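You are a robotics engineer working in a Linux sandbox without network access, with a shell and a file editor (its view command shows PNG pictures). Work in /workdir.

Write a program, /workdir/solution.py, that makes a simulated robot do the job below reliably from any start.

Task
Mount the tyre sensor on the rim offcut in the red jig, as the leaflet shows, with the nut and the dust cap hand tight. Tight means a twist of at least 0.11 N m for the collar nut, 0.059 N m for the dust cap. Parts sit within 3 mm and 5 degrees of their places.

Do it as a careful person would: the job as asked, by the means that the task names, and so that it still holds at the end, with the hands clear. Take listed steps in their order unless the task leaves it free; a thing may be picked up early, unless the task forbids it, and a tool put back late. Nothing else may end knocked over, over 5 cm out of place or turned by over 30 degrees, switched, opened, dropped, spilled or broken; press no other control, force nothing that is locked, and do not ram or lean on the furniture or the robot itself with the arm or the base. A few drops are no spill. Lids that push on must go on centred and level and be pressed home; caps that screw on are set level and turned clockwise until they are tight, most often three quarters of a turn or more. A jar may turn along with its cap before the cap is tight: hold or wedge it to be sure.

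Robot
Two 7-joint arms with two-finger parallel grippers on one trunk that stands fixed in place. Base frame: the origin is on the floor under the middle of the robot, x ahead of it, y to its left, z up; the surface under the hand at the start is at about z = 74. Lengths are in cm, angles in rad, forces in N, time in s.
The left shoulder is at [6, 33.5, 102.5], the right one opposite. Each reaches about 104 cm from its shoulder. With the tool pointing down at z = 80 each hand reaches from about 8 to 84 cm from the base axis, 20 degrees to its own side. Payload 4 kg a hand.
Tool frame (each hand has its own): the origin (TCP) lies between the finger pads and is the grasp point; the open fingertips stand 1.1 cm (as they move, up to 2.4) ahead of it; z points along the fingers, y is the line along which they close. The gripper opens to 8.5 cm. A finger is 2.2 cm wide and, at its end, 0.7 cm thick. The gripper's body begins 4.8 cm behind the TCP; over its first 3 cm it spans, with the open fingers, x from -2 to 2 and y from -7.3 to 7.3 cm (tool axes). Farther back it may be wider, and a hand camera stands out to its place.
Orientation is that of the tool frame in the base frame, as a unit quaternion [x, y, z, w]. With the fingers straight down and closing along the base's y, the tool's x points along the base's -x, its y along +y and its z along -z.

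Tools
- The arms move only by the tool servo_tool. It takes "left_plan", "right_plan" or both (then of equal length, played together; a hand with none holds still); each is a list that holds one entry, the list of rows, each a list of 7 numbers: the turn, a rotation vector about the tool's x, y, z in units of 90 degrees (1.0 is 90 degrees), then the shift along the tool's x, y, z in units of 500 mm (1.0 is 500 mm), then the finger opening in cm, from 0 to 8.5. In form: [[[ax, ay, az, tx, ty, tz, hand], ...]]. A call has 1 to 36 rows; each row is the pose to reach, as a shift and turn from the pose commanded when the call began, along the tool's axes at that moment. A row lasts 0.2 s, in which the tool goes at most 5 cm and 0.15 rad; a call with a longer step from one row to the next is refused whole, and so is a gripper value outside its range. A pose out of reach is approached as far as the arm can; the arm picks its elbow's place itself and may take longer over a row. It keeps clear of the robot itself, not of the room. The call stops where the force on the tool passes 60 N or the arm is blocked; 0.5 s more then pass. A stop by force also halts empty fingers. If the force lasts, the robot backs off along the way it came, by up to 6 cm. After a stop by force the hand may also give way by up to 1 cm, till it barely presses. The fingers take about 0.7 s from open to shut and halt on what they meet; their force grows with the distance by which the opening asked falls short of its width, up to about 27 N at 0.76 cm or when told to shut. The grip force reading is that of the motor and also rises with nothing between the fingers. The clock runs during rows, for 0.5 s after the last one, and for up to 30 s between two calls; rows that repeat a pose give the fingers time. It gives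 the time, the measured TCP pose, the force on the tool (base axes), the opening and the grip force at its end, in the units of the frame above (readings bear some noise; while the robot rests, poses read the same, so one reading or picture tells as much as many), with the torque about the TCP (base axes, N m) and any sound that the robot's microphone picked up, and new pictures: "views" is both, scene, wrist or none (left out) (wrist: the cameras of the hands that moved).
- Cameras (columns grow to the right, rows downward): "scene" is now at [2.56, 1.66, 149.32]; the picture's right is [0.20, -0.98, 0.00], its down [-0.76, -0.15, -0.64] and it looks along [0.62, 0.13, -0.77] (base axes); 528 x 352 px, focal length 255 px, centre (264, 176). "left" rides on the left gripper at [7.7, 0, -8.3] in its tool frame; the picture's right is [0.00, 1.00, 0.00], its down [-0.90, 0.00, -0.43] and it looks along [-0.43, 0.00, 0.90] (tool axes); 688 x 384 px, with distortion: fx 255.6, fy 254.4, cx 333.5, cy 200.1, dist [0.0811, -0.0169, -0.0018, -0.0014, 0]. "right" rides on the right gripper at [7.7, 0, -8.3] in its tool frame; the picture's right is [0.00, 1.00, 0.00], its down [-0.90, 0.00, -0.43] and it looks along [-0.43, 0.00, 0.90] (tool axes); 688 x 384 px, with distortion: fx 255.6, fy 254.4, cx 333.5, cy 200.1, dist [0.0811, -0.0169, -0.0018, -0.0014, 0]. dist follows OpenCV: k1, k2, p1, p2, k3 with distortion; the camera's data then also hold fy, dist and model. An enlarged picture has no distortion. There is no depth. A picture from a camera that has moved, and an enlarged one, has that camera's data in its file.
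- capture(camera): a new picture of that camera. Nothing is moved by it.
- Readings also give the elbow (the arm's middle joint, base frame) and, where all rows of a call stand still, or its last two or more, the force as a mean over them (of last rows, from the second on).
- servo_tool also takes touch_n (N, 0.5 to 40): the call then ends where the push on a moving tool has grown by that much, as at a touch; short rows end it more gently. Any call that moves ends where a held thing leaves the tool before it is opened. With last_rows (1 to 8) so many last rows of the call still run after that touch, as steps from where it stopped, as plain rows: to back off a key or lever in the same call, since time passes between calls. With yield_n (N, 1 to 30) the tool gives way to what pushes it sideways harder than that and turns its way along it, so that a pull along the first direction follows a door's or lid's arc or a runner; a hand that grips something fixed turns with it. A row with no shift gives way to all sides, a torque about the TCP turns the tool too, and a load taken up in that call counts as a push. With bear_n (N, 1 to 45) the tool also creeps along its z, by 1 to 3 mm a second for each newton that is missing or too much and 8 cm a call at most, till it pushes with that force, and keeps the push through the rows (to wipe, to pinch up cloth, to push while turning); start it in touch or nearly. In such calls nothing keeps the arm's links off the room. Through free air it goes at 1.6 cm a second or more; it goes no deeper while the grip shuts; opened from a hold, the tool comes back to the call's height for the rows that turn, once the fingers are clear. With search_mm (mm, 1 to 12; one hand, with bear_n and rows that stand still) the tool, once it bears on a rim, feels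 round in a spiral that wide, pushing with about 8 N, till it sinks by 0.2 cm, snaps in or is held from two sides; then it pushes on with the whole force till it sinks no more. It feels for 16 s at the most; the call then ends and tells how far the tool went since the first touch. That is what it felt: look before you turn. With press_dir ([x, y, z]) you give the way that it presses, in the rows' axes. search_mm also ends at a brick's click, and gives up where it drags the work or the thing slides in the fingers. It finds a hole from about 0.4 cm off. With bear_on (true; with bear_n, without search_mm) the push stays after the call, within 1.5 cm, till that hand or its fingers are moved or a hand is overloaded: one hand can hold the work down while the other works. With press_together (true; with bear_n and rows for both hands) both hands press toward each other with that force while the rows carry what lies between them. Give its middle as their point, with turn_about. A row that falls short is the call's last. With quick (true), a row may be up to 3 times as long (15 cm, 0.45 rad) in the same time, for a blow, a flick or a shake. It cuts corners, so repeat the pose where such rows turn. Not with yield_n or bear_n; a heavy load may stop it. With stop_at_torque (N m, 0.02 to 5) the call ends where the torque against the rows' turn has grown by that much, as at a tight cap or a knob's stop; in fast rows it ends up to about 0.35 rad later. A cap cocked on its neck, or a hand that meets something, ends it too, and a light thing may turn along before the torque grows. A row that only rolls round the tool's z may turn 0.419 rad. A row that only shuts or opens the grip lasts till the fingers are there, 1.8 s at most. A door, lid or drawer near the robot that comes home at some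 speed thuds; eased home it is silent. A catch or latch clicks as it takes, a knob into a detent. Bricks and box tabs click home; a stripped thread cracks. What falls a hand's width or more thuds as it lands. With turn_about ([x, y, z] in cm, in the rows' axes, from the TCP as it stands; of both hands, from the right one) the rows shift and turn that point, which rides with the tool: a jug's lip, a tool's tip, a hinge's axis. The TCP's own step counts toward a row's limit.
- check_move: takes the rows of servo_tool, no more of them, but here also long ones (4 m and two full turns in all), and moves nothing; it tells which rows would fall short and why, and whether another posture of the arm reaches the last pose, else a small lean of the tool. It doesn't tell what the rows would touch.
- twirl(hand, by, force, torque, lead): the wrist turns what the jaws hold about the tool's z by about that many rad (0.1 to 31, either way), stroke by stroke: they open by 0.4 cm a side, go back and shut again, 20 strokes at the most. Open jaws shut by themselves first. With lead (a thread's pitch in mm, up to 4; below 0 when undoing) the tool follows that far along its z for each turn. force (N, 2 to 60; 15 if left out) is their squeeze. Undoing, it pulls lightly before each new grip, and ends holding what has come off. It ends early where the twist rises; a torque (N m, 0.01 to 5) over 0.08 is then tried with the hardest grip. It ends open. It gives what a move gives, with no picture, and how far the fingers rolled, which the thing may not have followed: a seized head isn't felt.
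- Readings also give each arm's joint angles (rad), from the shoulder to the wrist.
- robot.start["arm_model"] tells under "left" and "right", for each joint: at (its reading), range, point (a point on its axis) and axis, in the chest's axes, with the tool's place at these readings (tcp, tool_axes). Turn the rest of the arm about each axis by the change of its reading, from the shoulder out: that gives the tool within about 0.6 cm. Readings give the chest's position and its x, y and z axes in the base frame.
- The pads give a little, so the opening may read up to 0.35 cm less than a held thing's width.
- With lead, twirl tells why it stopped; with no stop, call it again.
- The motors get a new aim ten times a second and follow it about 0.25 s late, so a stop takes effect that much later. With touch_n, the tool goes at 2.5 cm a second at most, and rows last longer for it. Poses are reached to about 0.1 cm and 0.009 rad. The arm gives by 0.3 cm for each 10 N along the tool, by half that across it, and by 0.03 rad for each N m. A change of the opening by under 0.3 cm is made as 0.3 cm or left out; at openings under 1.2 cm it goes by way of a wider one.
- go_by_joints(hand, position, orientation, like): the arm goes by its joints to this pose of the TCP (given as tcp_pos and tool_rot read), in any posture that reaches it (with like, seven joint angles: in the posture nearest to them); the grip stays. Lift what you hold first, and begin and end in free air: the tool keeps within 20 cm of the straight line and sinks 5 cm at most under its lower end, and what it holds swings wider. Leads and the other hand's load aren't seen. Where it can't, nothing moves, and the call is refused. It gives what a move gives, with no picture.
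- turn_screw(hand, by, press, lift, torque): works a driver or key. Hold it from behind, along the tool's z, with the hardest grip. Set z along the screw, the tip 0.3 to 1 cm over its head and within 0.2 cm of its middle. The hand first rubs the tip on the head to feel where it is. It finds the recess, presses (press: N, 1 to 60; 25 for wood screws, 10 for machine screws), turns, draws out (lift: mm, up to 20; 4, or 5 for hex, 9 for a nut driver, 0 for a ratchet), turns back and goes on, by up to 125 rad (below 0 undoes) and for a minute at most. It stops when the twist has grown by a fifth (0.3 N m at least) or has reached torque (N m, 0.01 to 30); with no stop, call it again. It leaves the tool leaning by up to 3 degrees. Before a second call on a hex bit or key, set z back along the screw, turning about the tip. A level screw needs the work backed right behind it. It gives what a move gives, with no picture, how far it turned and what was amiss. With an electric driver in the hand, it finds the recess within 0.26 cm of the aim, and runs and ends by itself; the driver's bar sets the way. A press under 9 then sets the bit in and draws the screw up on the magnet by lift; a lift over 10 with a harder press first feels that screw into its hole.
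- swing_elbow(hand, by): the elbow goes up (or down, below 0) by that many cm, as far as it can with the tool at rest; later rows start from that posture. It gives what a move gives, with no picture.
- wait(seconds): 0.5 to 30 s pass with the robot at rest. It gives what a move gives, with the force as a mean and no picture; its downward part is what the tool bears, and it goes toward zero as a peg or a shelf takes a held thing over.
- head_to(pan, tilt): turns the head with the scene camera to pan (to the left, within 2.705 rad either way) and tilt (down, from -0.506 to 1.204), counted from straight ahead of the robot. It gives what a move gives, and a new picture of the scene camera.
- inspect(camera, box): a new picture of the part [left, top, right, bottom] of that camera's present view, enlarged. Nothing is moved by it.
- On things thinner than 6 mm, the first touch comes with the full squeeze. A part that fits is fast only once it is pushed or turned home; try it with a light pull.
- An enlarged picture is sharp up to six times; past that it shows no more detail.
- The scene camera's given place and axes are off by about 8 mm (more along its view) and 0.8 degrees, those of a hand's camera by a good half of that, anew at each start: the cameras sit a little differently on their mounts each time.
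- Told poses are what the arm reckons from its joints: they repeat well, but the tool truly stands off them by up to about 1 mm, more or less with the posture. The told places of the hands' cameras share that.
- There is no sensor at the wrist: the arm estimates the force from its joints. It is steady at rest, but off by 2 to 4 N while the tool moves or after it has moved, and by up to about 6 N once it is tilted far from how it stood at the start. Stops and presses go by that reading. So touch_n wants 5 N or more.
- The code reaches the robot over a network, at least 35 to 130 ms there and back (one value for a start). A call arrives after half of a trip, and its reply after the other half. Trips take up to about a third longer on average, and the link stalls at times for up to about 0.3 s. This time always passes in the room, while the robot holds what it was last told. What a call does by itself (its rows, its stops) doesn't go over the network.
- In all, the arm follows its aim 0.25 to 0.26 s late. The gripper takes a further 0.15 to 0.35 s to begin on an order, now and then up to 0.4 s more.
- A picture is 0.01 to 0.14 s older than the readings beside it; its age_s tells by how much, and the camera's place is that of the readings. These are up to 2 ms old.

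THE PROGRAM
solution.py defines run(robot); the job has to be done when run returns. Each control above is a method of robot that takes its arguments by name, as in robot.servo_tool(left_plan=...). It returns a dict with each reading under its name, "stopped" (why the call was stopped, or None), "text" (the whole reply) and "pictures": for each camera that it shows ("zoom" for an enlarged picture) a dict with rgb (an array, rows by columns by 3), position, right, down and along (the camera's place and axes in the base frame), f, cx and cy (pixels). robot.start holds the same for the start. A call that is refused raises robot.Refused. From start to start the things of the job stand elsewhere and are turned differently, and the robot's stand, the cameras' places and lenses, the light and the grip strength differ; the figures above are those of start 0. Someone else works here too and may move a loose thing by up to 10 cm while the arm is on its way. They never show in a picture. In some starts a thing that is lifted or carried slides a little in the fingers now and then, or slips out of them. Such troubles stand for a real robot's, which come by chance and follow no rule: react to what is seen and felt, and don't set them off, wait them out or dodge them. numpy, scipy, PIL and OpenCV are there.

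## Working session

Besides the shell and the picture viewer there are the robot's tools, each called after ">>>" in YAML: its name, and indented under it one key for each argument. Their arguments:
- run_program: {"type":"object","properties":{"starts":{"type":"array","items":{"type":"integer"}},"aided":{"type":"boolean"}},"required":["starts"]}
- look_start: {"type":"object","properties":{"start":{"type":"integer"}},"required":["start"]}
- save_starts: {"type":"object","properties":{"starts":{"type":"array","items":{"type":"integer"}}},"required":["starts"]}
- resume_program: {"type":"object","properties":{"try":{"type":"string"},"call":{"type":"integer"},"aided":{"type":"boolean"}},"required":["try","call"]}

Start 0 reads:
time_s: 0.0
left_tcp_pos: [42.53, 17.24, 109.54]
left_tool_rot: [0.001, 1.0, 0.0, 0.0]
left_contact_force: [0.0, 0.0, 0.0]
left_wrist_torque: [0.0, 0.0, 0.0]
left_width: 8.52
left_finger_force: 0.1
left_joint angles: [0.077, 0.232, -0.426, 1.456, 0.094, 1.475, 2.642]
left_elbow: [15.49, 32.89, 143.5]
right_tcp_pos: [41.6, -19.71, 109.49]
right_tool_rot: [0.0, 1.0, 0.0, 0.001]
right_contact_force: [0.0, 0.0, 0.0]
right_wrist_torque: [0.0, 0.0, 0.0]
right_width: 8.52
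right_finger_force: 0.1
right_joint angles: [-0.452, 0.323, -1.108, 1.499, 0.288, 1.496, 2.484]
right_elbow: [17.11, -39.41, 142.6]
chest position: [0.01, 0.01, 102.48]
chest axes: [[1.0, 0.0, 0.0], [0.0, 1.0, 0.0], [0.0, 0.0, 1.0]]
head pan, tilt: [0.201, 0.881]
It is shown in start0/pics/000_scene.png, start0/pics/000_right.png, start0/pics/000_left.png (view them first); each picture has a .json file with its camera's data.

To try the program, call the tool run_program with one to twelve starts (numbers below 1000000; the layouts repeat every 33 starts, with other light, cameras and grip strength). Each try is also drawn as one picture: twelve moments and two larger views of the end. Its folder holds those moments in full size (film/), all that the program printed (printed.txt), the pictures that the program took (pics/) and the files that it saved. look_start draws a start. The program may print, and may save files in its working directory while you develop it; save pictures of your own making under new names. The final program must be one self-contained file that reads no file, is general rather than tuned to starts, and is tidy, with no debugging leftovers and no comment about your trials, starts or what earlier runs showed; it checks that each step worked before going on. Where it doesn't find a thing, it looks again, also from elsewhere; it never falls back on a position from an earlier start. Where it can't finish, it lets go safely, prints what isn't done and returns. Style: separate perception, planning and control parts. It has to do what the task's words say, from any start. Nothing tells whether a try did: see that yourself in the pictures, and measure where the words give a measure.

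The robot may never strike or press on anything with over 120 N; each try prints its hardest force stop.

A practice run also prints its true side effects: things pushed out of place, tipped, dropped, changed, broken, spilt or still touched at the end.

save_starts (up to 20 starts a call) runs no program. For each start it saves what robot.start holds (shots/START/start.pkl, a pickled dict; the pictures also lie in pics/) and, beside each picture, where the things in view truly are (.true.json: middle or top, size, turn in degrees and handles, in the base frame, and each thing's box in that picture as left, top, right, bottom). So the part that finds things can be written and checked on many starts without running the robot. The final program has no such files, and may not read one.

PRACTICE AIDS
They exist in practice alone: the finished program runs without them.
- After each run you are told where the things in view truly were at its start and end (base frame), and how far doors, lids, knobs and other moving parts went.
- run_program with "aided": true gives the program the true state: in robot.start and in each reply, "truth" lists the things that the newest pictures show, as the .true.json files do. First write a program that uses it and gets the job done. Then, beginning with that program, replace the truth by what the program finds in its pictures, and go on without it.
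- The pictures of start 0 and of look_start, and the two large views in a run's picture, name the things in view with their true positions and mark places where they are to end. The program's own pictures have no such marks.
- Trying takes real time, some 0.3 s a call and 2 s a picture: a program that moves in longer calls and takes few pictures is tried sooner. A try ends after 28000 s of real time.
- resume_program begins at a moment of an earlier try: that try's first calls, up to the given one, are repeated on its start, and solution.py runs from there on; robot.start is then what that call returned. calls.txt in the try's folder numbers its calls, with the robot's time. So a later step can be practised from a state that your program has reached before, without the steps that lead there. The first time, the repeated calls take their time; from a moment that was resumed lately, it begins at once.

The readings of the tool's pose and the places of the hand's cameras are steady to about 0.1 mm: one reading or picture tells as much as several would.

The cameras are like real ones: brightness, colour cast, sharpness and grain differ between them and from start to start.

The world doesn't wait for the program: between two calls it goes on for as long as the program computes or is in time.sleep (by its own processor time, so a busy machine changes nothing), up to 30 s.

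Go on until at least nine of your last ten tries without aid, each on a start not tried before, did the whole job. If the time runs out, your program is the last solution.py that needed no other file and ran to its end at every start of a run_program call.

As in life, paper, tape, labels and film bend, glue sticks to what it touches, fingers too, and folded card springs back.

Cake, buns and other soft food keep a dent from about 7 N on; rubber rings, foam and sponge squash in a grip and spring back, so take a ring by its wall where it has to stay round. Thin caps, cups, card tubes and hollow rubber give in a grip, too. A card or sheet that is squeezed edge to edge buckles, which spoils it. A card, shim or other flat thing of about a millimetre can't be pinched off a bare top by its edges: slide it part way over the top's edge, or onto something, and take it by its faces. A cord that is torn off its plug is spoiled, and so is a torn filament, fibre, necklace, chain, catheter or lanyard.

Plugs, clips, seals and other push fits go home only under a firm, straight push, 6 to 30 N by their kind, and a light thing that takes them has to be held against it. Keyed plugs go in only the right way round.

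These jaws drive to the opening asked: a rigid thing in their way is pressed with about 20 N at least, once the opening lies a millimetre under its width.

```bash
cd /workdir; ls -laR . | head -50; cat start0/pics/*.json; nproc; free -g; python3 -V; pip list 2>/dev/null
```

```text
.:
total 16
drwxr-xr-x  4 agent agent 4096 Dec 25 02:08 .
drwxr-xr-x 22 root  root  4096 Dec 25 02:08 ..
drwxr-xr-x  2 agent agent 4096 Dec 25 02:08 pics
drwxr-xr-x  3 agent agent 4096 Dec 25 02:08 start0

./pics:
total 8
drwxr-xr-x 2 agent agent 4096 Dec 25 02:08 .
drwxr-xr-x 4 agent agent 4096 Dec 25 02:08 ..

./start0:
total 12
drwxr-xr-x 3 agent agent 4096 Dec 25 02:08 .
drwxr-xr-x 4 agent agent 4096 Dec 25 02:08 ..
drwxr-xr-x 2 agent agent 4096 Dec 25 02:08 pics

./start0/pics:
total 896
drwxr-xr-x 2 agent agent   4096 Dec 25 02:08 .
drwxr-xr-x 3 agent agent   4096 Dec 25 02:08 ..
-rw-r--r-- 1 agent agent    272 Jan  1  1970 000_left.json
-rw-r--r-- 1 agent agent 289466 Jan  1  1970 000_left.png
-rw-r--r-- 1 agent agent    274 Jan  1  1970 000_right.json
-rw-r--r-- 1 agent agent 303399 Jan  1  1970 000_right.png
-rw-r--r-- 1 agent agent    191 Jan  1  1970 000_scene.json
-rw-r--r-- 1 agent agent 296333 Jan  1  1970 000_scene.png
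{"position": [34.91, 17.23, 117.85], "right": [0.0032, 1.0, 0.0003], "down": [0.9028, -0.003, 0.4301], "along": [0.4301, -0.0011, -0.9028], "f": 255.6, "cx": 333.5, "cy": 200.1, "fy": 254.4, "dist": [0.0811, -0.0169, -0.0018, -0.0014, 0], "model": "radial", "age_s": 0.12}{"position": [33.82, -19.71, 117.86], "right": [0.0019, 1.0, 0.0017], "down": [0.9021, -0.0024, 0.4317], "along": [0.4317, 0.0007, -0.9021], "f": 255.6, "cx": 333.5, "cy": 200.1, "fy": 254.4, "dist": [0.0811, -0.0169, -0.0018, -0.0014, 0], "model": "radial", "age_s": 0.121}{"position": [2.56, 1.66, 149.32], "right": [0.1991, -0.98, 0.0], "down": [-0.756, -0.1536, -0.6362], "along": [0.6235, 0.1267, -0.7715], "f": 255.2, "cx": 264.0, "cy": 176.0, "age_s": 0.133}2
               total        used        free      shared  buff/cache   available
Mem:               3           0           3           0           0           3
Swap:              0           0           0
Python 3.13.15
```

View /workdir/start0/pics/000_scene.png

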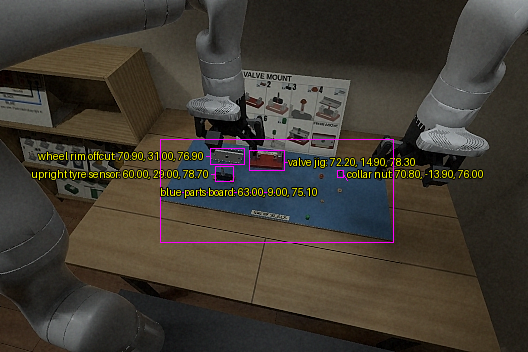

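View /workdir/start0/pics/000_right.png

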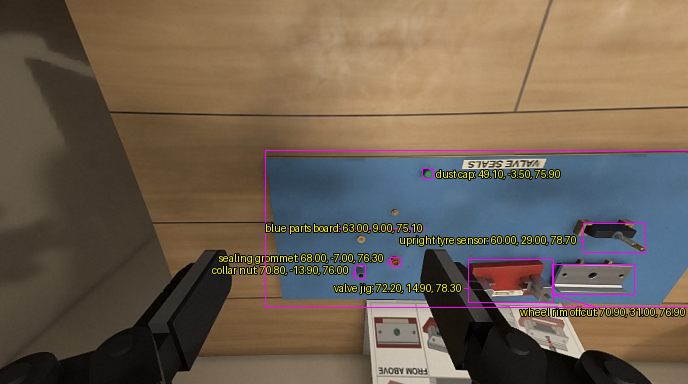

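View /workdir/start0/pics/000_left.png

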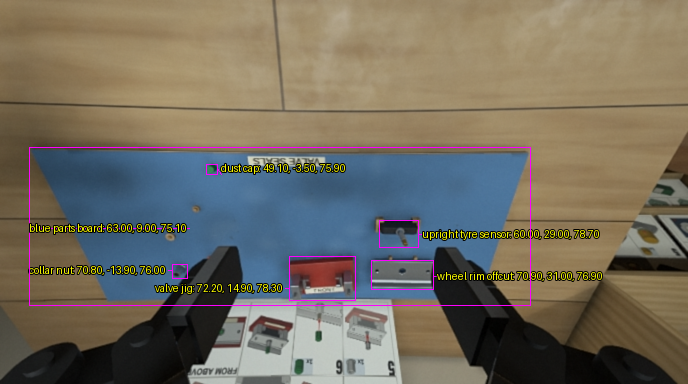

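```bash
cd /workdir; cat > solution.py <<'EOF'
import numpy as np, pickle
from PIL import Image
def run(robot):
    print(robot.start.keys())
    print(robot.start['text'])
    print(robot.start.get('truth'))
    print(robot.start['arm_model'])
    r=robot.inspect(camera='scene',box=[235,62,360,160])
    print(r['text'])
    print({k:v for k,v in r['pictures']['zoom'].items() if k!='rgb'}, r['pictures']['zoom']['rgb'].shape)
    r=robot.inspect(camera='scene',box=[200,135,290,195])
    r=robot.inspect(camera='scene',box=[280,160,370,230])
    r=robot.inspect(camera='left',box=[280,200,440,310])
    r=robot.inspect(camera='right',box=[460,210,660,320])
    r=robot.inspect(camera='right',box=[330,160,450,290])
EOF
```

```text
(no output)
```

>>> run_program:
  starts: [0]
  aided: true

```text
start 0: the program ran to its end; ended at 1 s after 6 calls; force stops 0; side effects: none; picture: runs/001_start0/film.png
truly, at the start (base frame, cm): valve jig middle [72.2, 14.9, 78.3], turned 95.0 degrees; upright tyre sensor middle [60.0, 29.0, 78.7], turned -90.0 degrees; sealing grommet middle [68.0, -7.0, 76.3], turned -90.0 degrees; wheel rim offcut middle [70.9, 31.0, 76.9], turned -90.0 degrees; collar nut middle [70.8, -13.9, 76.0], turned -67.0 degrees; dust cap middle [49.1, -3.5, 75.9], turned -3.0 degrees; blue parts board middle [63.0, 9.0, 75.1], turned -90.0 degrees
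truly, at the end (base frame, cm): valve jig middle [72.2, 14.9, 78.3], turned 95.0 degrees; upright tyre sensor middle [60.0, 29.0, 78.7], turned -90.0 degrees; sealing grommet middle [68.0, -7.0, 76.3], turned -90.0 degrees; wheel rim offcut middle [70.9, 31.0, 76.9], turned -90.0 degrees; collar nut middle [70.8, -13.9, 76.0], turned -67.0 degrees; dust cap middle [49.1, -3.5, 75.9], turned -3.0 degrees; blue parts board middle [63.0, 9.0, 75.1], turned -90.0 degrees
grommet', 'centre': [68.0, -7.0, 76.3], 'size': [1.9, 1.8, 0.8], 'yaw': -90.0, 'tilt': 0, 'foot_top_z': [75.9, 76.6]}, {'name': 'wheel rim offcut', 'centre': [70.9, 31.0, 76.9], 'size': [12.4, 5.6, 2.1], 'yaw': -90.0, 'tilt': 0, 'foot_top_z': [75.9, 78.0]}, {'name': 'collar nut', 'centre': [70.8, -13.9, 76.0], 'size': [1.9, 1.8, 1.9], 'yaw': -67.0, 'tilt': 0, 'foot_top_z': [75.1, 77.0]}, {'name': 'dust cap', 'centre': [49.1, -3.5, 75.9], 'size': [1.3, 1.3, 1.6], 'yaw': -3.0, 'tilt': 0, 'foot_top_z': [75.1, 76.6]}, {'name': 'blue parts board', 'centre': [63.0, 9.0, 75.1], 'size': [80.0, 33.0, 2.3], 'yaw': -90.0, 'tilt': 0, 'foot_top_z': [74.0, 76.3]}]
{'left': {'at': [0.07679, 0.23265, -0.42551, 1.45595, 0.09495, 1.47411, 2.64208], 'range': [[-3.05433, 3.05433], [-2.19911, 2.19911], [-3.05433, 3.05433], [0.03491, 2.53073], [-3.05433, 3.05433], [-2.04204, 2.04204], [-3.05433, 3.05433]], 'point': [[6.0, 33.0, -12.84], [6.04, 33.54, 0.0], [10.92, 33.8, 20.47], [15.46, 32.87, 41.0], [33.35, 22.34, 39.04], [42.59, 17.25, 38.01], [42.57, 17.23, 21.27]], 'axis': [[0.0, 0.0, -1.0], [0.0767, 0.9971, 0.0], [0.2298, -0.0177, 0.9731], [0.4703, 0.8773, -0.0951], [0.8728, -0.4784, -0.0971], [0.4806, 0.8769, -0.0008], [-0.0008, -0.0005, -1.0]], 'slides': [False, False, False, False, False, False, False], 'tcp': [42.55,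 17.22, 7.06], 'tool_axes': [[-1.0, 0.0018, 0.0008], [0.0018, 1.0, -0.0005], [-0.0008, -0.0005, -1.0]]}, 'right': {'at': [-0.45187, 0.32254, -1.10881, 1.49994, 0.28868, 1.49575, 2.48343], 'range': [[-3.05433, 3.05433], [-2.19911, 2.19911], [-3.05433, 3.05433], [0.03491, 2.53073], [-3.05433, 3.05433], [-2.04204, 2.04204], [-3.05433, 3.05433]], 'point': [[6.0, -33.0, -12.84], [5.77, -33.48, 0.0], [11.49, -36.97, 19.95], [17.12, -39.39, 40.09], [33.21, -26.19, 38.73], [41.56, -19.72, 37.95], [41.57, -19.7, 21.21]], 'axis': [[0.0, 0.0, 1.0], [0.4366, 0.8997, 0.0], [-0.2852, 0.1384, -0.9484], [-0.5693, 0.7716, 0.2837], [-0.7894, -0.6095, 0.0737], [-0.6112, 0.7915, -0.0002], [-0.0012, -0.0007, 1.0]], 'slides': [False, False, False, False, False, False, False], 'tcp': [41.59, -19.69, 7.0], 'tool_axes': [[-1.0, 0.0006, -0.0012], [0.0006, 1.0, 0.0007], [0.0012, 0.0007, -1.0]]}}
3.59 times; it has an f, cx and cy of its own
{'position': array([  2.56,   1.66, 149.32]), 'right': array([ 0.1991, -0.98  ,  0.    ]), 'down': array([-0.756 , -0.1536, -0.6362]), 'along': array([ 0.6235,  0.1267, -0.7715]), 'f': 916.6, 'cx': 143.7, 'cy': 409.5, 'age_s': 0.134} (352, 528, 3)
```

>>> save_starts:
  starts: [0,1,2,3,4,5,6,7,8,9,10,11]

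```text
shots/0: start.pkl, pics/000_scene.true.json, pics/000_right.true.json, pics/000_left.true.json
shots/1: start.pkl, pics/000_scene.true.json, pics/000_right.true.json, pics/000_left.true.json
shots/2: start.pkl, pics/000_scene.true.json, pics/000_right.true.json, pics/000_left.true.json
shots/3: start.pkl, pics/000_scene.true.json, pics/000_right.true.json, pics/000_left.true.json
shots/4: start.pkl, pics/000_scene.true.json, pics/000_right.true.json, pics/000_left.true.json
shots/5: start.pkl, pics/000_scene.true.json, pics/000_right.true.json, pics/000_left.true.json
shots/6: start.pkl, pics/000_scene.true.json, pics/000_right.true.json, pics/000_left.true.json
shots/7: start.pkl, pics/000_scene.true.json, pics/000_right.true.json, pics/000_left.true.json
shots/8: start.pkl, pics/000_scene.true.json, pics/000_right.true.json, pics/000_left.true.json
shots/9: start.pkl, pics/000_scene.true.json, pics/000_right.true.json, pics/000_left.true.json
shots/10: start.pkl, pics/000_scene.true.json, pics/000_right.true.json, pics/000_left.true.json
shots/11: start.pkl, pics/000_scene.true.json, pics/000_right.true.json, pics/000_left.true.json
```

```bash
cd /workdir; ls -R runs/001_start0; cat runs/001_start0/printed.txt | head -c 5000; cat runs/001_start0/calls.txt; cat shots/0/pics/000_right.true.json; python3 -c "
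import cv2, scipy, numpy, PIL; print(cv2.__version__, scipy.__version__, numpy.__version__, PIL.__version__)"
```

```text
runs/001_start0:
calls.txt
film
film.png
pics
printed.txt
solution.py

runs/001_start0/film:
00_0s.png
01_0s.png
02_0s.png
03_0s.png
04_0s.png
05_0s.png
06_1s.png
07_1s.png
08_1s.png
09_1s.png
10_1s.png
11_1s.png

runs/001_start0/pics:
000_left.json
000_left.png
000_right.json
000_right.png
000_scene.json
000_scene.png
001_zoom.json
001_zoom.png
002_zoom.json
002_zoom.png
003_zoom.json
003_zoom.png
004_zoom.json
004_zoom.png
005_zoom.json
005_zoom.png
006_zoom.json
006_zoom.png
dict_keys(['stopped', 'text', 'time_s', 'left_tcp_pos', 'left_tool_rot', 'left_contact_force', 'left_wrist_torque', 'left_width', 'left_finger_force', 'left_joint angles', 'left_elbow', 'right_tcp_pos', 'right_tool_rot', 'right_contact_force', 'right_wrist_torque', 'right_width', 'right_finger_force', 'right_joint angles', 'right_elbow', 'chest position', 'chest axes', 'head pan, tilt', 'truth', 'pictures', 'arm_model'])
time_s: 0.0
left_tcp_pos: [42.53, 17.24, 109.54]
left_tool_rot: [0.001, 1.0, 0.0, 0.0]
left_contact_force: [0.0, 0.0, 0.0]
left_wrist_torque: [0.0, 0.0, 0.0]
left_width: 8.52
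left_finger_force: 0.1
left_joint angles: [0.077, 0.232, -0.426, 1.456, 0.094, 1.475, 2.642]
left_elbow: [15.49, 32.89, 143.5]
right_tcp_pos: [41.6, -19.71, 109.49]
right_tool_rot: [0.0, 1.0, 0.0, 0.001]
right_contact_force: [0.0, 0.0, 0.0]
right_wrist_torque: [0.0, 0.0, 0.0]
right_width: 8.52
right_finger_force: 0.1
right_joint angles: [-0.452, 0.323, -1.108, 1.499, 0.288, 1.496, 2.484]
right_elbow: [17.11, -39.41, 142.6]
chest position: [0.01, 0.01, 102.48]
chest axes: [[1.0, 0.0, 0.0], [0.0, 1.0, 0.0], [0.0, 0.0, 1.0]]
head pan, tilt: [0.201, 0.881]
[{'name': 'valve jig', 'centre': [72.2, 14.9, 78.3], 'size': [13.0, 8.0, 6.4], 'yaw': 95.0, 'tilt': 0, 'foot_top_z': [75.1, 81.5]}, {'name': 'upright tyre sensor', 'centre': [60.0, 29.0, 78.7], 'size': [6.7, 1.5, 7.2], 'yaw': -90.0, 'tilt': 0, 'foot_top_z': [75.1, 82.3]}, {'name': 'sealing grommet', 'centre': [68.0, -7.0, 76.3], 'size': [1.9, 1.8, 0.8], 'yaw': -90.0, 'tilt': 0, 'foot_top_z': [75.9, 76.6]}, {'name': 'wheel rim offcut', 'centre': [70.9, 31.0, 76.9], 'size': [12.4, 5.6, 2.1], 'yaw': -90.0, 'tilt': 0, 'foot_top_z': [75.9, 78.0]}, {'name': 'collar nut', 'centre': [70.8, -13.9, 76.0], 'size': [1.9, 1.8, 1.9], 'yaw': -67.0, 'tilt': 0, 'foot_top_z': [75.1, 77.0]}, {'name': 'dust cap', 'centre': [49.1, -3.5, 75.9], 'size': [1.3, 1.3, 1.6], 'yaw': -3.0, 'tilt': 0, 'foot_top_z': [75.1, 76.6]}, {'name': 'blue parts board', 'centre': [63.0, 9.0, 75.1], 'size': [80.0, 33.0, 2.3], 'yaw': -90.0, 'tilt': 0, 'foot_top_z': [74.0, 76.3]}]
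{'left': {'at': [0.07679, 0.23265, -0.42551, 1.45595, 0.09495, 1.47411, 2.64208], 'range': [[-3.05433, 3.05433], [-2.19911, 2.19911], [-3.05433, 3.05433], [0.03491, 2.53073], [-3.05433, 3.05433], [-2.04204, 2.04204], [-3.05433, 3.05433]], 'point': [[6.0, 33.0, -12.84], [6.04, 33.54, 0.0], [10.92, 33.8, 20.47], [15.46, 32.87, 41.0], [33.35, 22.34, 39.04], [42.59, 17.25, 38.01], [42.57, 17.23, 21.27]], 'axis': [[0.0, 0.0, -1.0], [0.0767, 0.9971, 0.0], [0.2298, -0.0177, 0.9731], [0.4703, 0.8773, -0.0951], [0.8728, -0.4784, -0.0971], [0.4806, 0.8769, -0.0008], [-0.0008, -0.0005, -1.0]], 'slides': [False, False, False, False, False, False, False], 'tcp': [42.55, 17.22, 7.06], 'tool_axes': [[-1.0, 0.0018, 0.0008], [0.0018, 1.0, -0.0005], [-0.0008, -0.0005, -1.0]]}, 'right': {'at': [-0.45187, 0.32254, -1.10881, 1.49994, 0.28868, 1.49575, 2.48343], 'range': [[-3.05433, 3.05433], [-2.19911, 2.19911], [-3.05433, 3.05433], [0.03491, 2.53073], [-3.05433, 3.05433], [-2.04204, 2.04204], [-3.05433, 3.05433]], 'point': [[6.0, -33.0, -12.84], [5.77, -33.48, 0.0], [11.49, -36.97, 19.95], [17.12, -39.39, 40.09], [33.21, -26.19, 38.73], [41.56, -19.72, 37.95], [41.57, -19.7, 21.21]], 'axis': [[0.0, 0.0, 1.0], [0.4366, 0.8997, 0.0], [-0.2852, 0.1384, -0.9484], [-0.5693, 0.7716, 0.2837], [-0.7894, -0.6095, 0.0737], [-0.6112, 0.7915, -0.0002], [-0.0012, -0.0007, 1.0]], 'slides': [False, False, False, False, False, False, False], 'tcp': [41.59, -19.69, 7.0], 'tool_axes': [[-1.0, 0.0006, -0.0012], [0.0006, 1.0, 0.0007], [0.0012, 0.0007, -1.0]]}}
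3.59 times; it has an f, cx and cy of its own
{'position': array([  2.56,   1.66, 149.32]), 'right': array([ 0.1991, -0.98  ,  0.    ]), 'down': array([-0.756 , -0.1536, -0.6362]), 'along': array([ 0.6235,  0.1267, -0.7715]), 'f': 916.6, 'cx': 143.7, 'cy': 409.5, 'age_s': 0.134} (352, 528, 3)
1 0.1 s inspect
2 0.2 s inspect
3 0.3 s inspect
4 0.4 s inspect
5 0.6 s inspect
6 0.7 s inspect
{"time_s": 0.0, "things": [{"name": "valve jig", "centre": [72.2, 14.9, 78.3], "size": [13.0, 8.0, 6.4], "yaw": 95.0, "tilt": 0, "foot_top_z": [75.1, 81.5], "box": [468, 259, 553, 302]}, {"name": "upright tyre sensor", "centre": [60.0, 29.0, 78.7], "size": [6.7, 1.5, 7.2], "yaw": -90.0, "tilt": 0, "foot_top_z": [75.1, 82.3], "box": [583, 223, 645, 252]}, {"name": "sealing grommet", "centre": [68.0, -7.0, 76.3], "size": [1.9, 1.8, 0.8], "yaw": -90.0, "tilt": 0, "foot_top_z": [75.9, 76.6], "box": [390, 257, 400, 266]}, {"name": "wheel rim offcut", "centre": [70.9, 31.0, 76.9], "size": [12.4, 5.6, 2.1], "yaw": -90.0, "tilt": 0, "foot_top_z": [75.9, 78.0], "box": [552, 264, 634, 294]}, {"name": "collar nut", "centre": [70.8, -13.9, 76.0], "size": [1.9, 1.8, 1.9], "yaw": -67.0, "tilt": 0, "foot_top_z": [75.1, 77.0], "box": [355, 265, 365, 278]}, {"name": "dust cap", "centre": [49.1, -3.5, 75.9], "size": [1.3, 1.3, 1.6], "yaw": -3.0, "tilt": 0, "foot_top_z": [75.1, 76.6], "box": [422, 168, 432, 178]}, {"name": "blue parts board", "centre": [63.0, 9.0, 75.1], "size": [80.0, 33.0, 2.3], "yaw": -90.0, "tilt": 0, "foot_top_z": [74.0, 76.3], "box": [265, 150, 712, 307]}]}4.12.0 1.16.1 2.3.5 12.3.0
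```

View /workdir/runs/001_start0/pics/001_zoom.png

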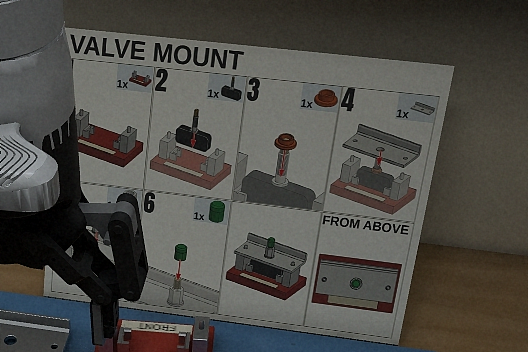

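View /workdir/runs/001_start0/pics/005_zoom.png

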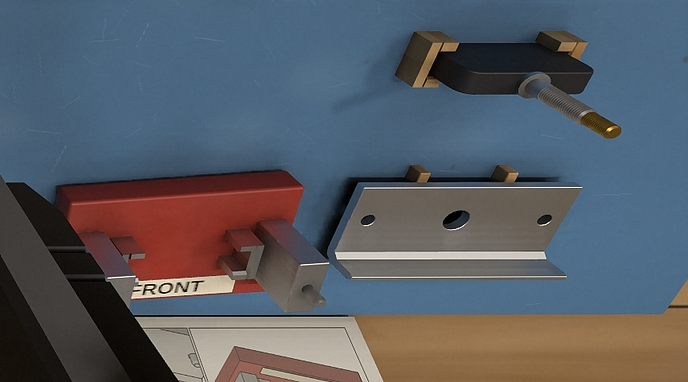

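View /workdir/runs/001_start0/film.png

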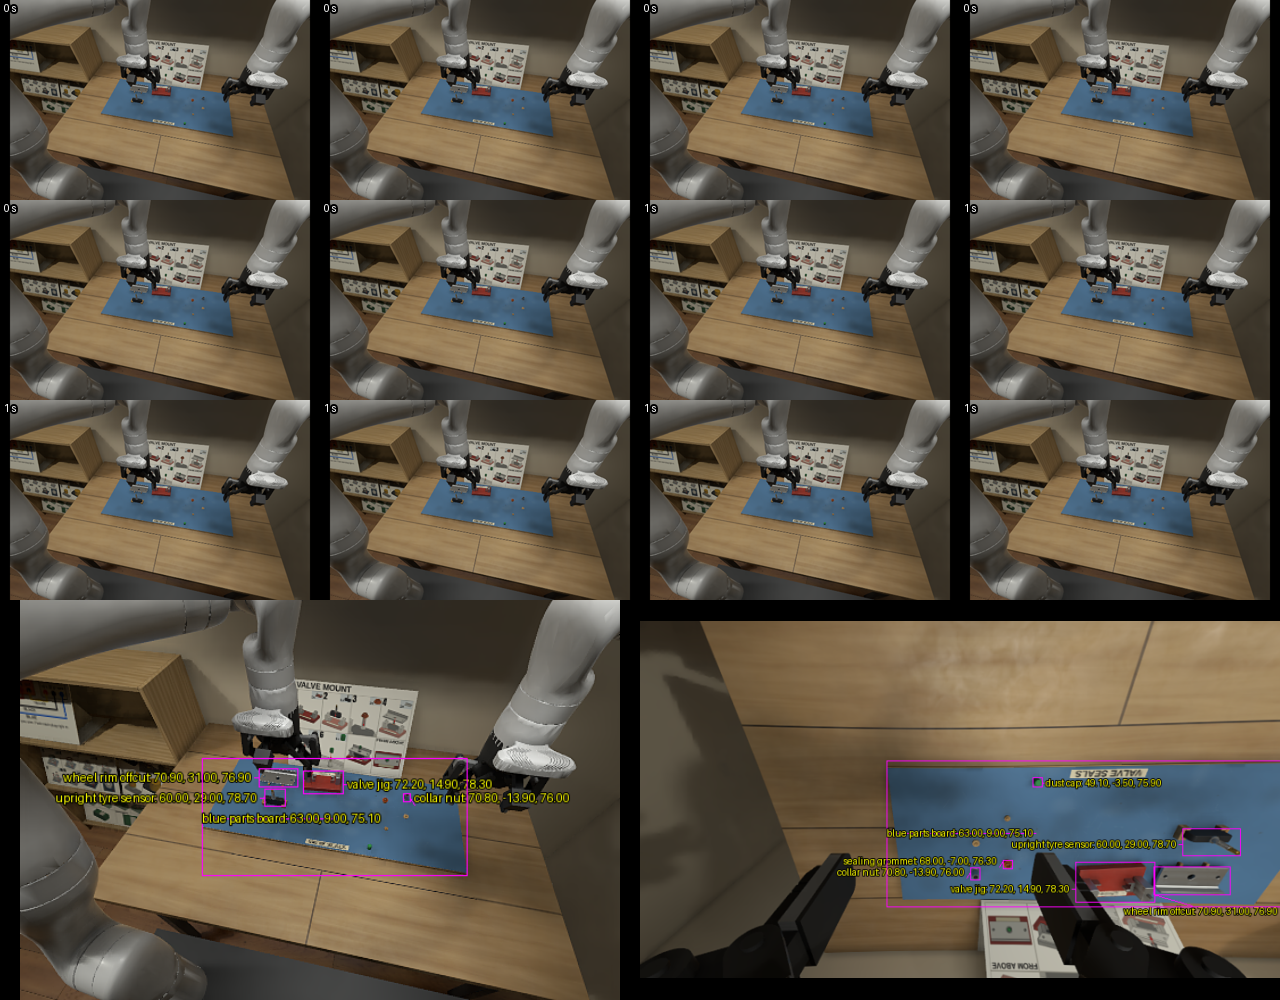

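```bash
cd /workdir; cat > summ.py <<'EOF'
import json,glob,pickle,sys,os
import numpy as np
from PIL import Image
ss=sorted(int(x) for x in os.listdir('shots'))
for s in ss:
    th={}
    for f in glob.glob(f'shots/{s}/pics/*.true.json'):
        for t in json.load(open(f))['things']: th[t['name']]=t
    st=pickle.load(open(f'shots/{s}/start.pkl','rb'))
    print(s, st['left_tcp_pos'], st['right_tcp_pos'], st['chest position'], st['head pan, tilt'])
    for k,t in sorted(th.items()): print('    ',k,t['centre'],t['size'],t['yaw'],t['tilt'],t['foot_top_z'])
EOF
python3 summ.py; python3 - <<'EOF'
from PIL import Image
import numpy as np
for cam in ['scene','left','right']:
    ims=[Image.open(f'/workdir/shots/{s}/pics/000_{cam}.png') for s in range(12)]
    w,h=ims[0].size
    M=Image.new('RGB',(w*3,h*4))
    for i,im in enumerate(ims): M.paste(im,((i%3)*w,(i//3)*h))
    M.save(f'/workdir/pics/m_{cam}.png')
EOF
```

```text
0 [42.53, 17.24, 109.54] [41.6, -19.71, 109.49] [0.01, 0.01, 102.48] [0.201, 0.881]
     blue parts board [63.0, 9.0, 75.1] [80.0, 33.0, 2.3] -90.0 0 [74.0, 76.3]
     collar nut [70.8, -13.9, 76.0] [1.9, 1.8, 1.9] -67.0 0 [75.1, 77.0]
     dust cap [49.1, -3.5, 75.9] [1.3, 1.3, 1.6] -3.0 0 [75.1, 76.6]
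     sealing grommet [68.0, -7.0, 76.3] [1.9, 1.8, 0.8] -90.0 0 [75.9, 76.6]
     upright tyre sensor [60.0, 29.0, 78.7] [6.7, 1.5, 7.2] -90.0 0 [75.1, 82.3]
     valve jig [72.2, 14.9, 78.3] [13.0, 8.0, 6.4] 95.0 0 [75.1, 81.5]
     wheel rim offcut [70.9, 31.0, 76.9] [12.4, 5.6, 2.1] -90.0 0 [75.9, 78.0]
1 [42.32, 17.97, 110.49] [48.99, -23.53, 106.3] [-0.01, -0.01, 102.48] [0.035, 0.881]
     blue parts board [63.0, 4.0, 75.1] [80.0, 33.0, 2.3] -90.0 0 [74.0, 76.3]
     collar nut [59.3, -10.2, 76.0] [1.9, 1.8, 1.9] 140.0 0 [75.1, 77.0]
     dust cap [50.8, -11.8, 75.9] [1.3, 1.3, 1.6] -101.0 0 [75.1, 76.6]
     sealing grommet [68.0, -12.0, 76.3] [1.9, 1.8, 0.8] -90.0 0 [75.9, 76.6]
     upright tyre sensor [60.0, 24.0, 78.7] [6.7, 1.5, 7.2] -90.0 0 [75.1, 82.3]
     valve jig [66.2, 7.3, 78.3] [13.0, 8.0, 6.4] -18.0 0 [75.1, 81.5]
     wheel rim offcut [70.9, 26.0, 76.9] [12.4, 5.6, 2.1] -90.0 0 [75.9, 78.0]
2 [39.65, 23.32, 110.09] [49.0, -23.54, 104.81] [0.0, 0.0, 102.48] [0.019, 1.011]
     blue parts board [63.0, 9.0, 75.1] [80.0, 33.0, 2.3] -90.0 0 [74.0, 76.3]
     collar nut [63.0, -14.0, 76.4] [1.9, 1.8, 1.9] -90.0 0 [75.5, 77.4]
     dust cap [56.2, 3.0, 75.9] [1.3, 1.3, 1.6] -47.0 0 [75.1, 76.6]
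     sealing grommet [68.0, -7.0, 76.3] [1.9, 1.8, 0.8] -90.0 0 [75.9, 76.6]
     upright tyre sensor [60.0, 29.0, 78.7] [6.7, 1.5, 7.2] -90.0 0 [75.1, 82.3]
     valve jig [64.2, 14.7, 78.3] [13.0, 8.0, 6.4] -124.0 0 [75.1, 81.5]
     wheel rim offcut [70.9, 31.0, 76.9] [12.4, 5.6, 2.1] -90.0 0 [75.9, 78.0]
3 [52.69, 27.27, 103.63] [42.19, -18.41, 109.84] [-0.01, -0.01, 102.48] [0.208, 0.841]
     blue parts board [68.0, 13.9, 75.1] [80.0, 33.0, 2.3] -90.0 0 [74.0, 76.3]
     collar nut [70.1, -9.0, 76.0] [1.9, 1.8, 1.9] -70.0 0 [75.1, 77.0]
     dust cap [54.4, -3.2, 75.9] [1.3, 1.3, 1.6] 162.0 0 [75.1, 76.6]
     sealing grommet [73.0, -2.1, 76.3] [1.9, 1.8, 0.8] -90.0 0 [75.9, 76.6]
     upright tyre sensor [64.9, 33.8, 78.7] [6.7, 1.5, 7.2] -90.0 0 [75.1, 82.3]
     valve jig [64.7, 4.3, 78.3] [13.0, 8.0, 6.4] -99.0 0 [75.1, 81.5]
     wheel rim offcut [75.8, 35.8, 76.9] [12.4, 5.6, 2.1] -90.0 0 [75.9, 78.0]
4 [48.24, 25.03, 100.02] [43.07, -16.18, 110.64] [0.0, -0.01, 102.45] [0.166, 0.885]
     blue parts board [63.0, 9.0, 75.1] [80.0, 33.0, 2.3] -90.0 0 [74.0, 76.3]
     collar nut [72.0, -14.2, 76.0] [1.9, 1.8, 1.9] 94.0 0 [75.1, 77.0]
     dust cap [49.9, 0.9, 75.9] [1.3, 1.3, 1.6] -79.0 0 [75.1, 76.6]
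     sealing grommet [68.0, -7.0, 76.3] [1.9, 1.8, 0.8] -90.0 0 [75.9, 76.6]
     upright tyre sensor [60.0, 29.0, 78.7] [6.7, 1.5, 7.2] -90.0 0 [75.1, 82.3]
     valve jig [67.1, 15.0, 78.3] [13.0, 8.0, 6.4] -99.0 0 [75.1, 81.5]
     wheel rim offcut [70.9, 31.0, 76.9] [12.4, 5.6, 2.1] -90.0 0 [75.9, 78.0]
5 [47.67, 26.11, 101.68] [43.16, -15.77, 105.28] [-0.0, -0.0, 102.48] [0.361, 0.78]
     blue parts board [68.0, 14.0, 75.1] [80.0, 33.0, 2.3] -90.0 0 [74.0, 76.3]
     collar nut [68.0, -9.0, 76.4] [1.9, 1.8, 1.9] -90.0 0 [75.5, 77.4]
     dust cap [52.7, -0.6, 75.9] [1.3, 1.3, 1.6] -17.0 0 [75.1, 76.6]
     sealing grommet [73.0, -2.0, 76.3] [1.9, 1.8, 0.8] -90.0 0 [75.9, 76.6]
     upright tyre sensor [65.0, 34.0, 78.7] [6.7, 1.5, 7.2] -90.0 0 [75.1, 82.3]
     valve jig [69.2, 10.4, 78.3] [13.0, 8.0, 6.4] -56.0 0 [75.1, 81.5]
     wheel rim offcut [75.9, 36.0, 76.9] [12.4, 5.6, 2.1] -90.0 0 [75.9, 78.0]
6 [42.72, 16.89, 108.95] [42.9, -16.5, 109.63] [-0.02, -0.0, 102.47] [0.187, 0.89]
     blue parts board [63.0, 9.0, 75.1] [80.0, 33.0, 2.3] -90.0 0 [74.0, 76.3]
     collar nut [59.5, -4.1, 76.0] [1.9, 1.8, 1.9] 151.0 0 [75.1, 77.0]
     dust cap [48.0, -7.4, 75.9] [1.3, 1.3, 1.6] 63.0 0 [75.1, 76.6]
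     sealing grommet [68.0, -7.0, 76.3] [1.9, 1.8, 0.8] -90.0 0 [75.9, 76.6]
     upright tyre sensor [60.0, 29.0, 78.7] [6.7, 1.5, 7.2] -90.0 0 [75.1, 82.3]
     valve jig [60.5, 11.6, 78.3] [13.0, 8.0, 6.4] 61.0 0 [75.1, 81.5]
     wheel rim offcut [70.9, 31.0, 76.9] [12.4, 5.6, 2.1] -90.0 0 [75.9, 78.0]
7 [51.17, 18.33, 102.71] [51.46, -17.35, 99.96] [0.02, -0.0, 102.48] [0.098, 0.834]
     blue parts board [63.0, 9.0, 75.1] [80.0, 33.0, 2.3] -90.0 0 [74.0, 76.3]
     collar nut [63.0, -14.0, 76.4] [1.9, 1.8, 1.9] -90.0 0 [75.5, 77.4]
     dust cap [58.0, 17.7, 75.9] [1.3, 1.3, 1.6] 152.0 0 [75.1, 76.6]
     sealing grommet [68.0, -7.0, 76.3] [1.9, 1.8, 0.8] -90.0 0 [75.9, 76.6]
     upright tyre sensor [60.0, 29.0, 78.7] [6.7, 1.5, 7.2] -90.0 0 [75.1, 82.3]
     valve jig [69.6, 12.9, 78.3] [13.0, 8.0, 6.4] 108.0 0 [75.1, 81.5]
     valve mount leaflet [89.8, 9.0, 87.3] [42.0, 19.3, 26.5] -90.0 0 [74.0, 100.5]
     wheel rim offcut [70.9, 31.0, 76.9] [12.4, 5.6, 2.1] -90.0 0 [75.9, 78.0]
8 [43.94, 13.6, 108.73] [42.99, -16.33, 106.16] [-0.01, 0.0, 102.49] [0.347, 1.016]
     blue parts board [63.0, 9.0, 75.1] [80.0, 33.0, 2.3] -90.0 0 [74.0, 76.3]
     collar nut [68.6, -13.2, 76.0] [1.9, 1.8, 1.9] 24.0 0 [75.1, 77.0]
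     dust cap [53.9, 25.0, 75.9] [1.3, 1.3, 1.6] -2.0 0 [75.1, 76.6]
     sealing grommet [68.0, -7.0, 76.3] [1.9, 1.8, 0.8] -90.0 0 [75.9, 76.6]
     upright tyre sensor [60.0, 29.0, 78.7] [6.7, 1.5, 7.2] -90.0 0 [75.1, 82.3]
     valve jig [67.4, 9.8, 78.3] [13.0, 8.0, 6.4] -133.0 0 [75.1, 81.5]
     wheel rim offcut [70.9, 31.0, 76.9] [12.4, 5.6, 2.1] -90.0 0 [75.9, 78.0]
9 [47.33, 26.83, 104.75] [49.27, -23.03, 100.76] [-0.02, -0.0, 102.48] [0.374, 0.873]
     blue parts board [63.0, 9.0, 75.1] [80.0, 33.0, 2.3] -90.0 0 [74.0, 76.3]
     collar nut [63.0, -14.0, 76.4] [1.9, 1.8, 1.9] -90.0 0 [75.5, 77.4]
     dust cap [54.0, 2.4, 75.9] [1.3, 1.3, 1.6] -168.0 0 [75.1, 76.6]
     sealing grommet [68.0, -7.0, 76.3] [1.9, 1.8, 0.8] -90.0 0 [75.9, 76.6]
     upright tyre sensor [60.0, 29.0, 78.7] [6.7, 1.5, 7.2] -90.0 0 [75.1, 82.3]
     valve jig [61.5, 12.6, 78.3] [13.0, 8.0, 6.4] -119.0 0 [75.1, 81.5]
     wheel rim offcut [70.9, 31.0, 76.9] [12.4, 5.6, 2.1] -90.0 0 [75.9, 78.0]
10 [41.85, 19.18, 109.47] [47.82, -25.98, 107.55] [0.01, -0.0, 102.48] [0.093, 0.901]
     blue parts board [63.0, 4.0, 75.1] [80.0, 33.0, 2.3] -90.0 0 [74.0, 76.3]
     collar nut [59.2, -15.3, 76.0] [1.9, 1.8, 1.9] -40.0 0 [75.1, 77.0]
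     dust cap [47.3, -15.1, 75.9] [1.3, 1.3, 1.6] -40.0 0 [75.1, 76.6]
     sealing grommet [68.0, -12.0, 76.3] [1.9, 1.8, 0.8] -90.0 0 [75.9, 76.6]
     upright tyre sensor [60.0, 24.0, 78.7] [6.7, 1.5, 7.2] -90.0 0 [75.1, 82.3]
     valve jig [69.9, 4.7, 78.3] [13.0, 8.0, 6.4] 152.0 0 [75.1, 81.5]
     wheel rim offcut [70.9, 26.0, 76.9] [12.4, 5.6, 2.1] -90.0 0 [75.9, 78.0]
11 [42.91, 16.6, 110.43] [43.44, -15.06, 107.7] [-0.02, -0.01, 102.51] [0.243, 0.876]
     blue parts board [63.0, 9.0, 75.1] [80.0, 33.0, 2.3] -90.0 0 [74.0, 76.3]
     collar nut [59.3, -12.4, 76.0] [1.9, 1.8, 1.9] 61.0 0 [75.1, 77.0]
     dust cap [55.0, 22.6, 75.9] [1.3, 1.3, 1.6] 16.0 0 [75.1, 76.6]
     sealing grommet [68.0, -7.0, 76.3] [1.9, 1.8, 0.8] -90.0 0 [75.9, 76.6]
     upright tyre sensor [60.0, 29.0, 78.7] [6.7, 1.5, 7.2] -90.0 0 [75.1, 82.3]
     valve jig [66.3, 11.1, 78.3] [13.0, 8.0, 6.4] 57.0 0 [75.1, 81.5]
     wheel rim offcut [70.9, 31.0, 76.9] [12.4, 5.6, 2.1] -90.0 0 [75.9, 78.0]
```

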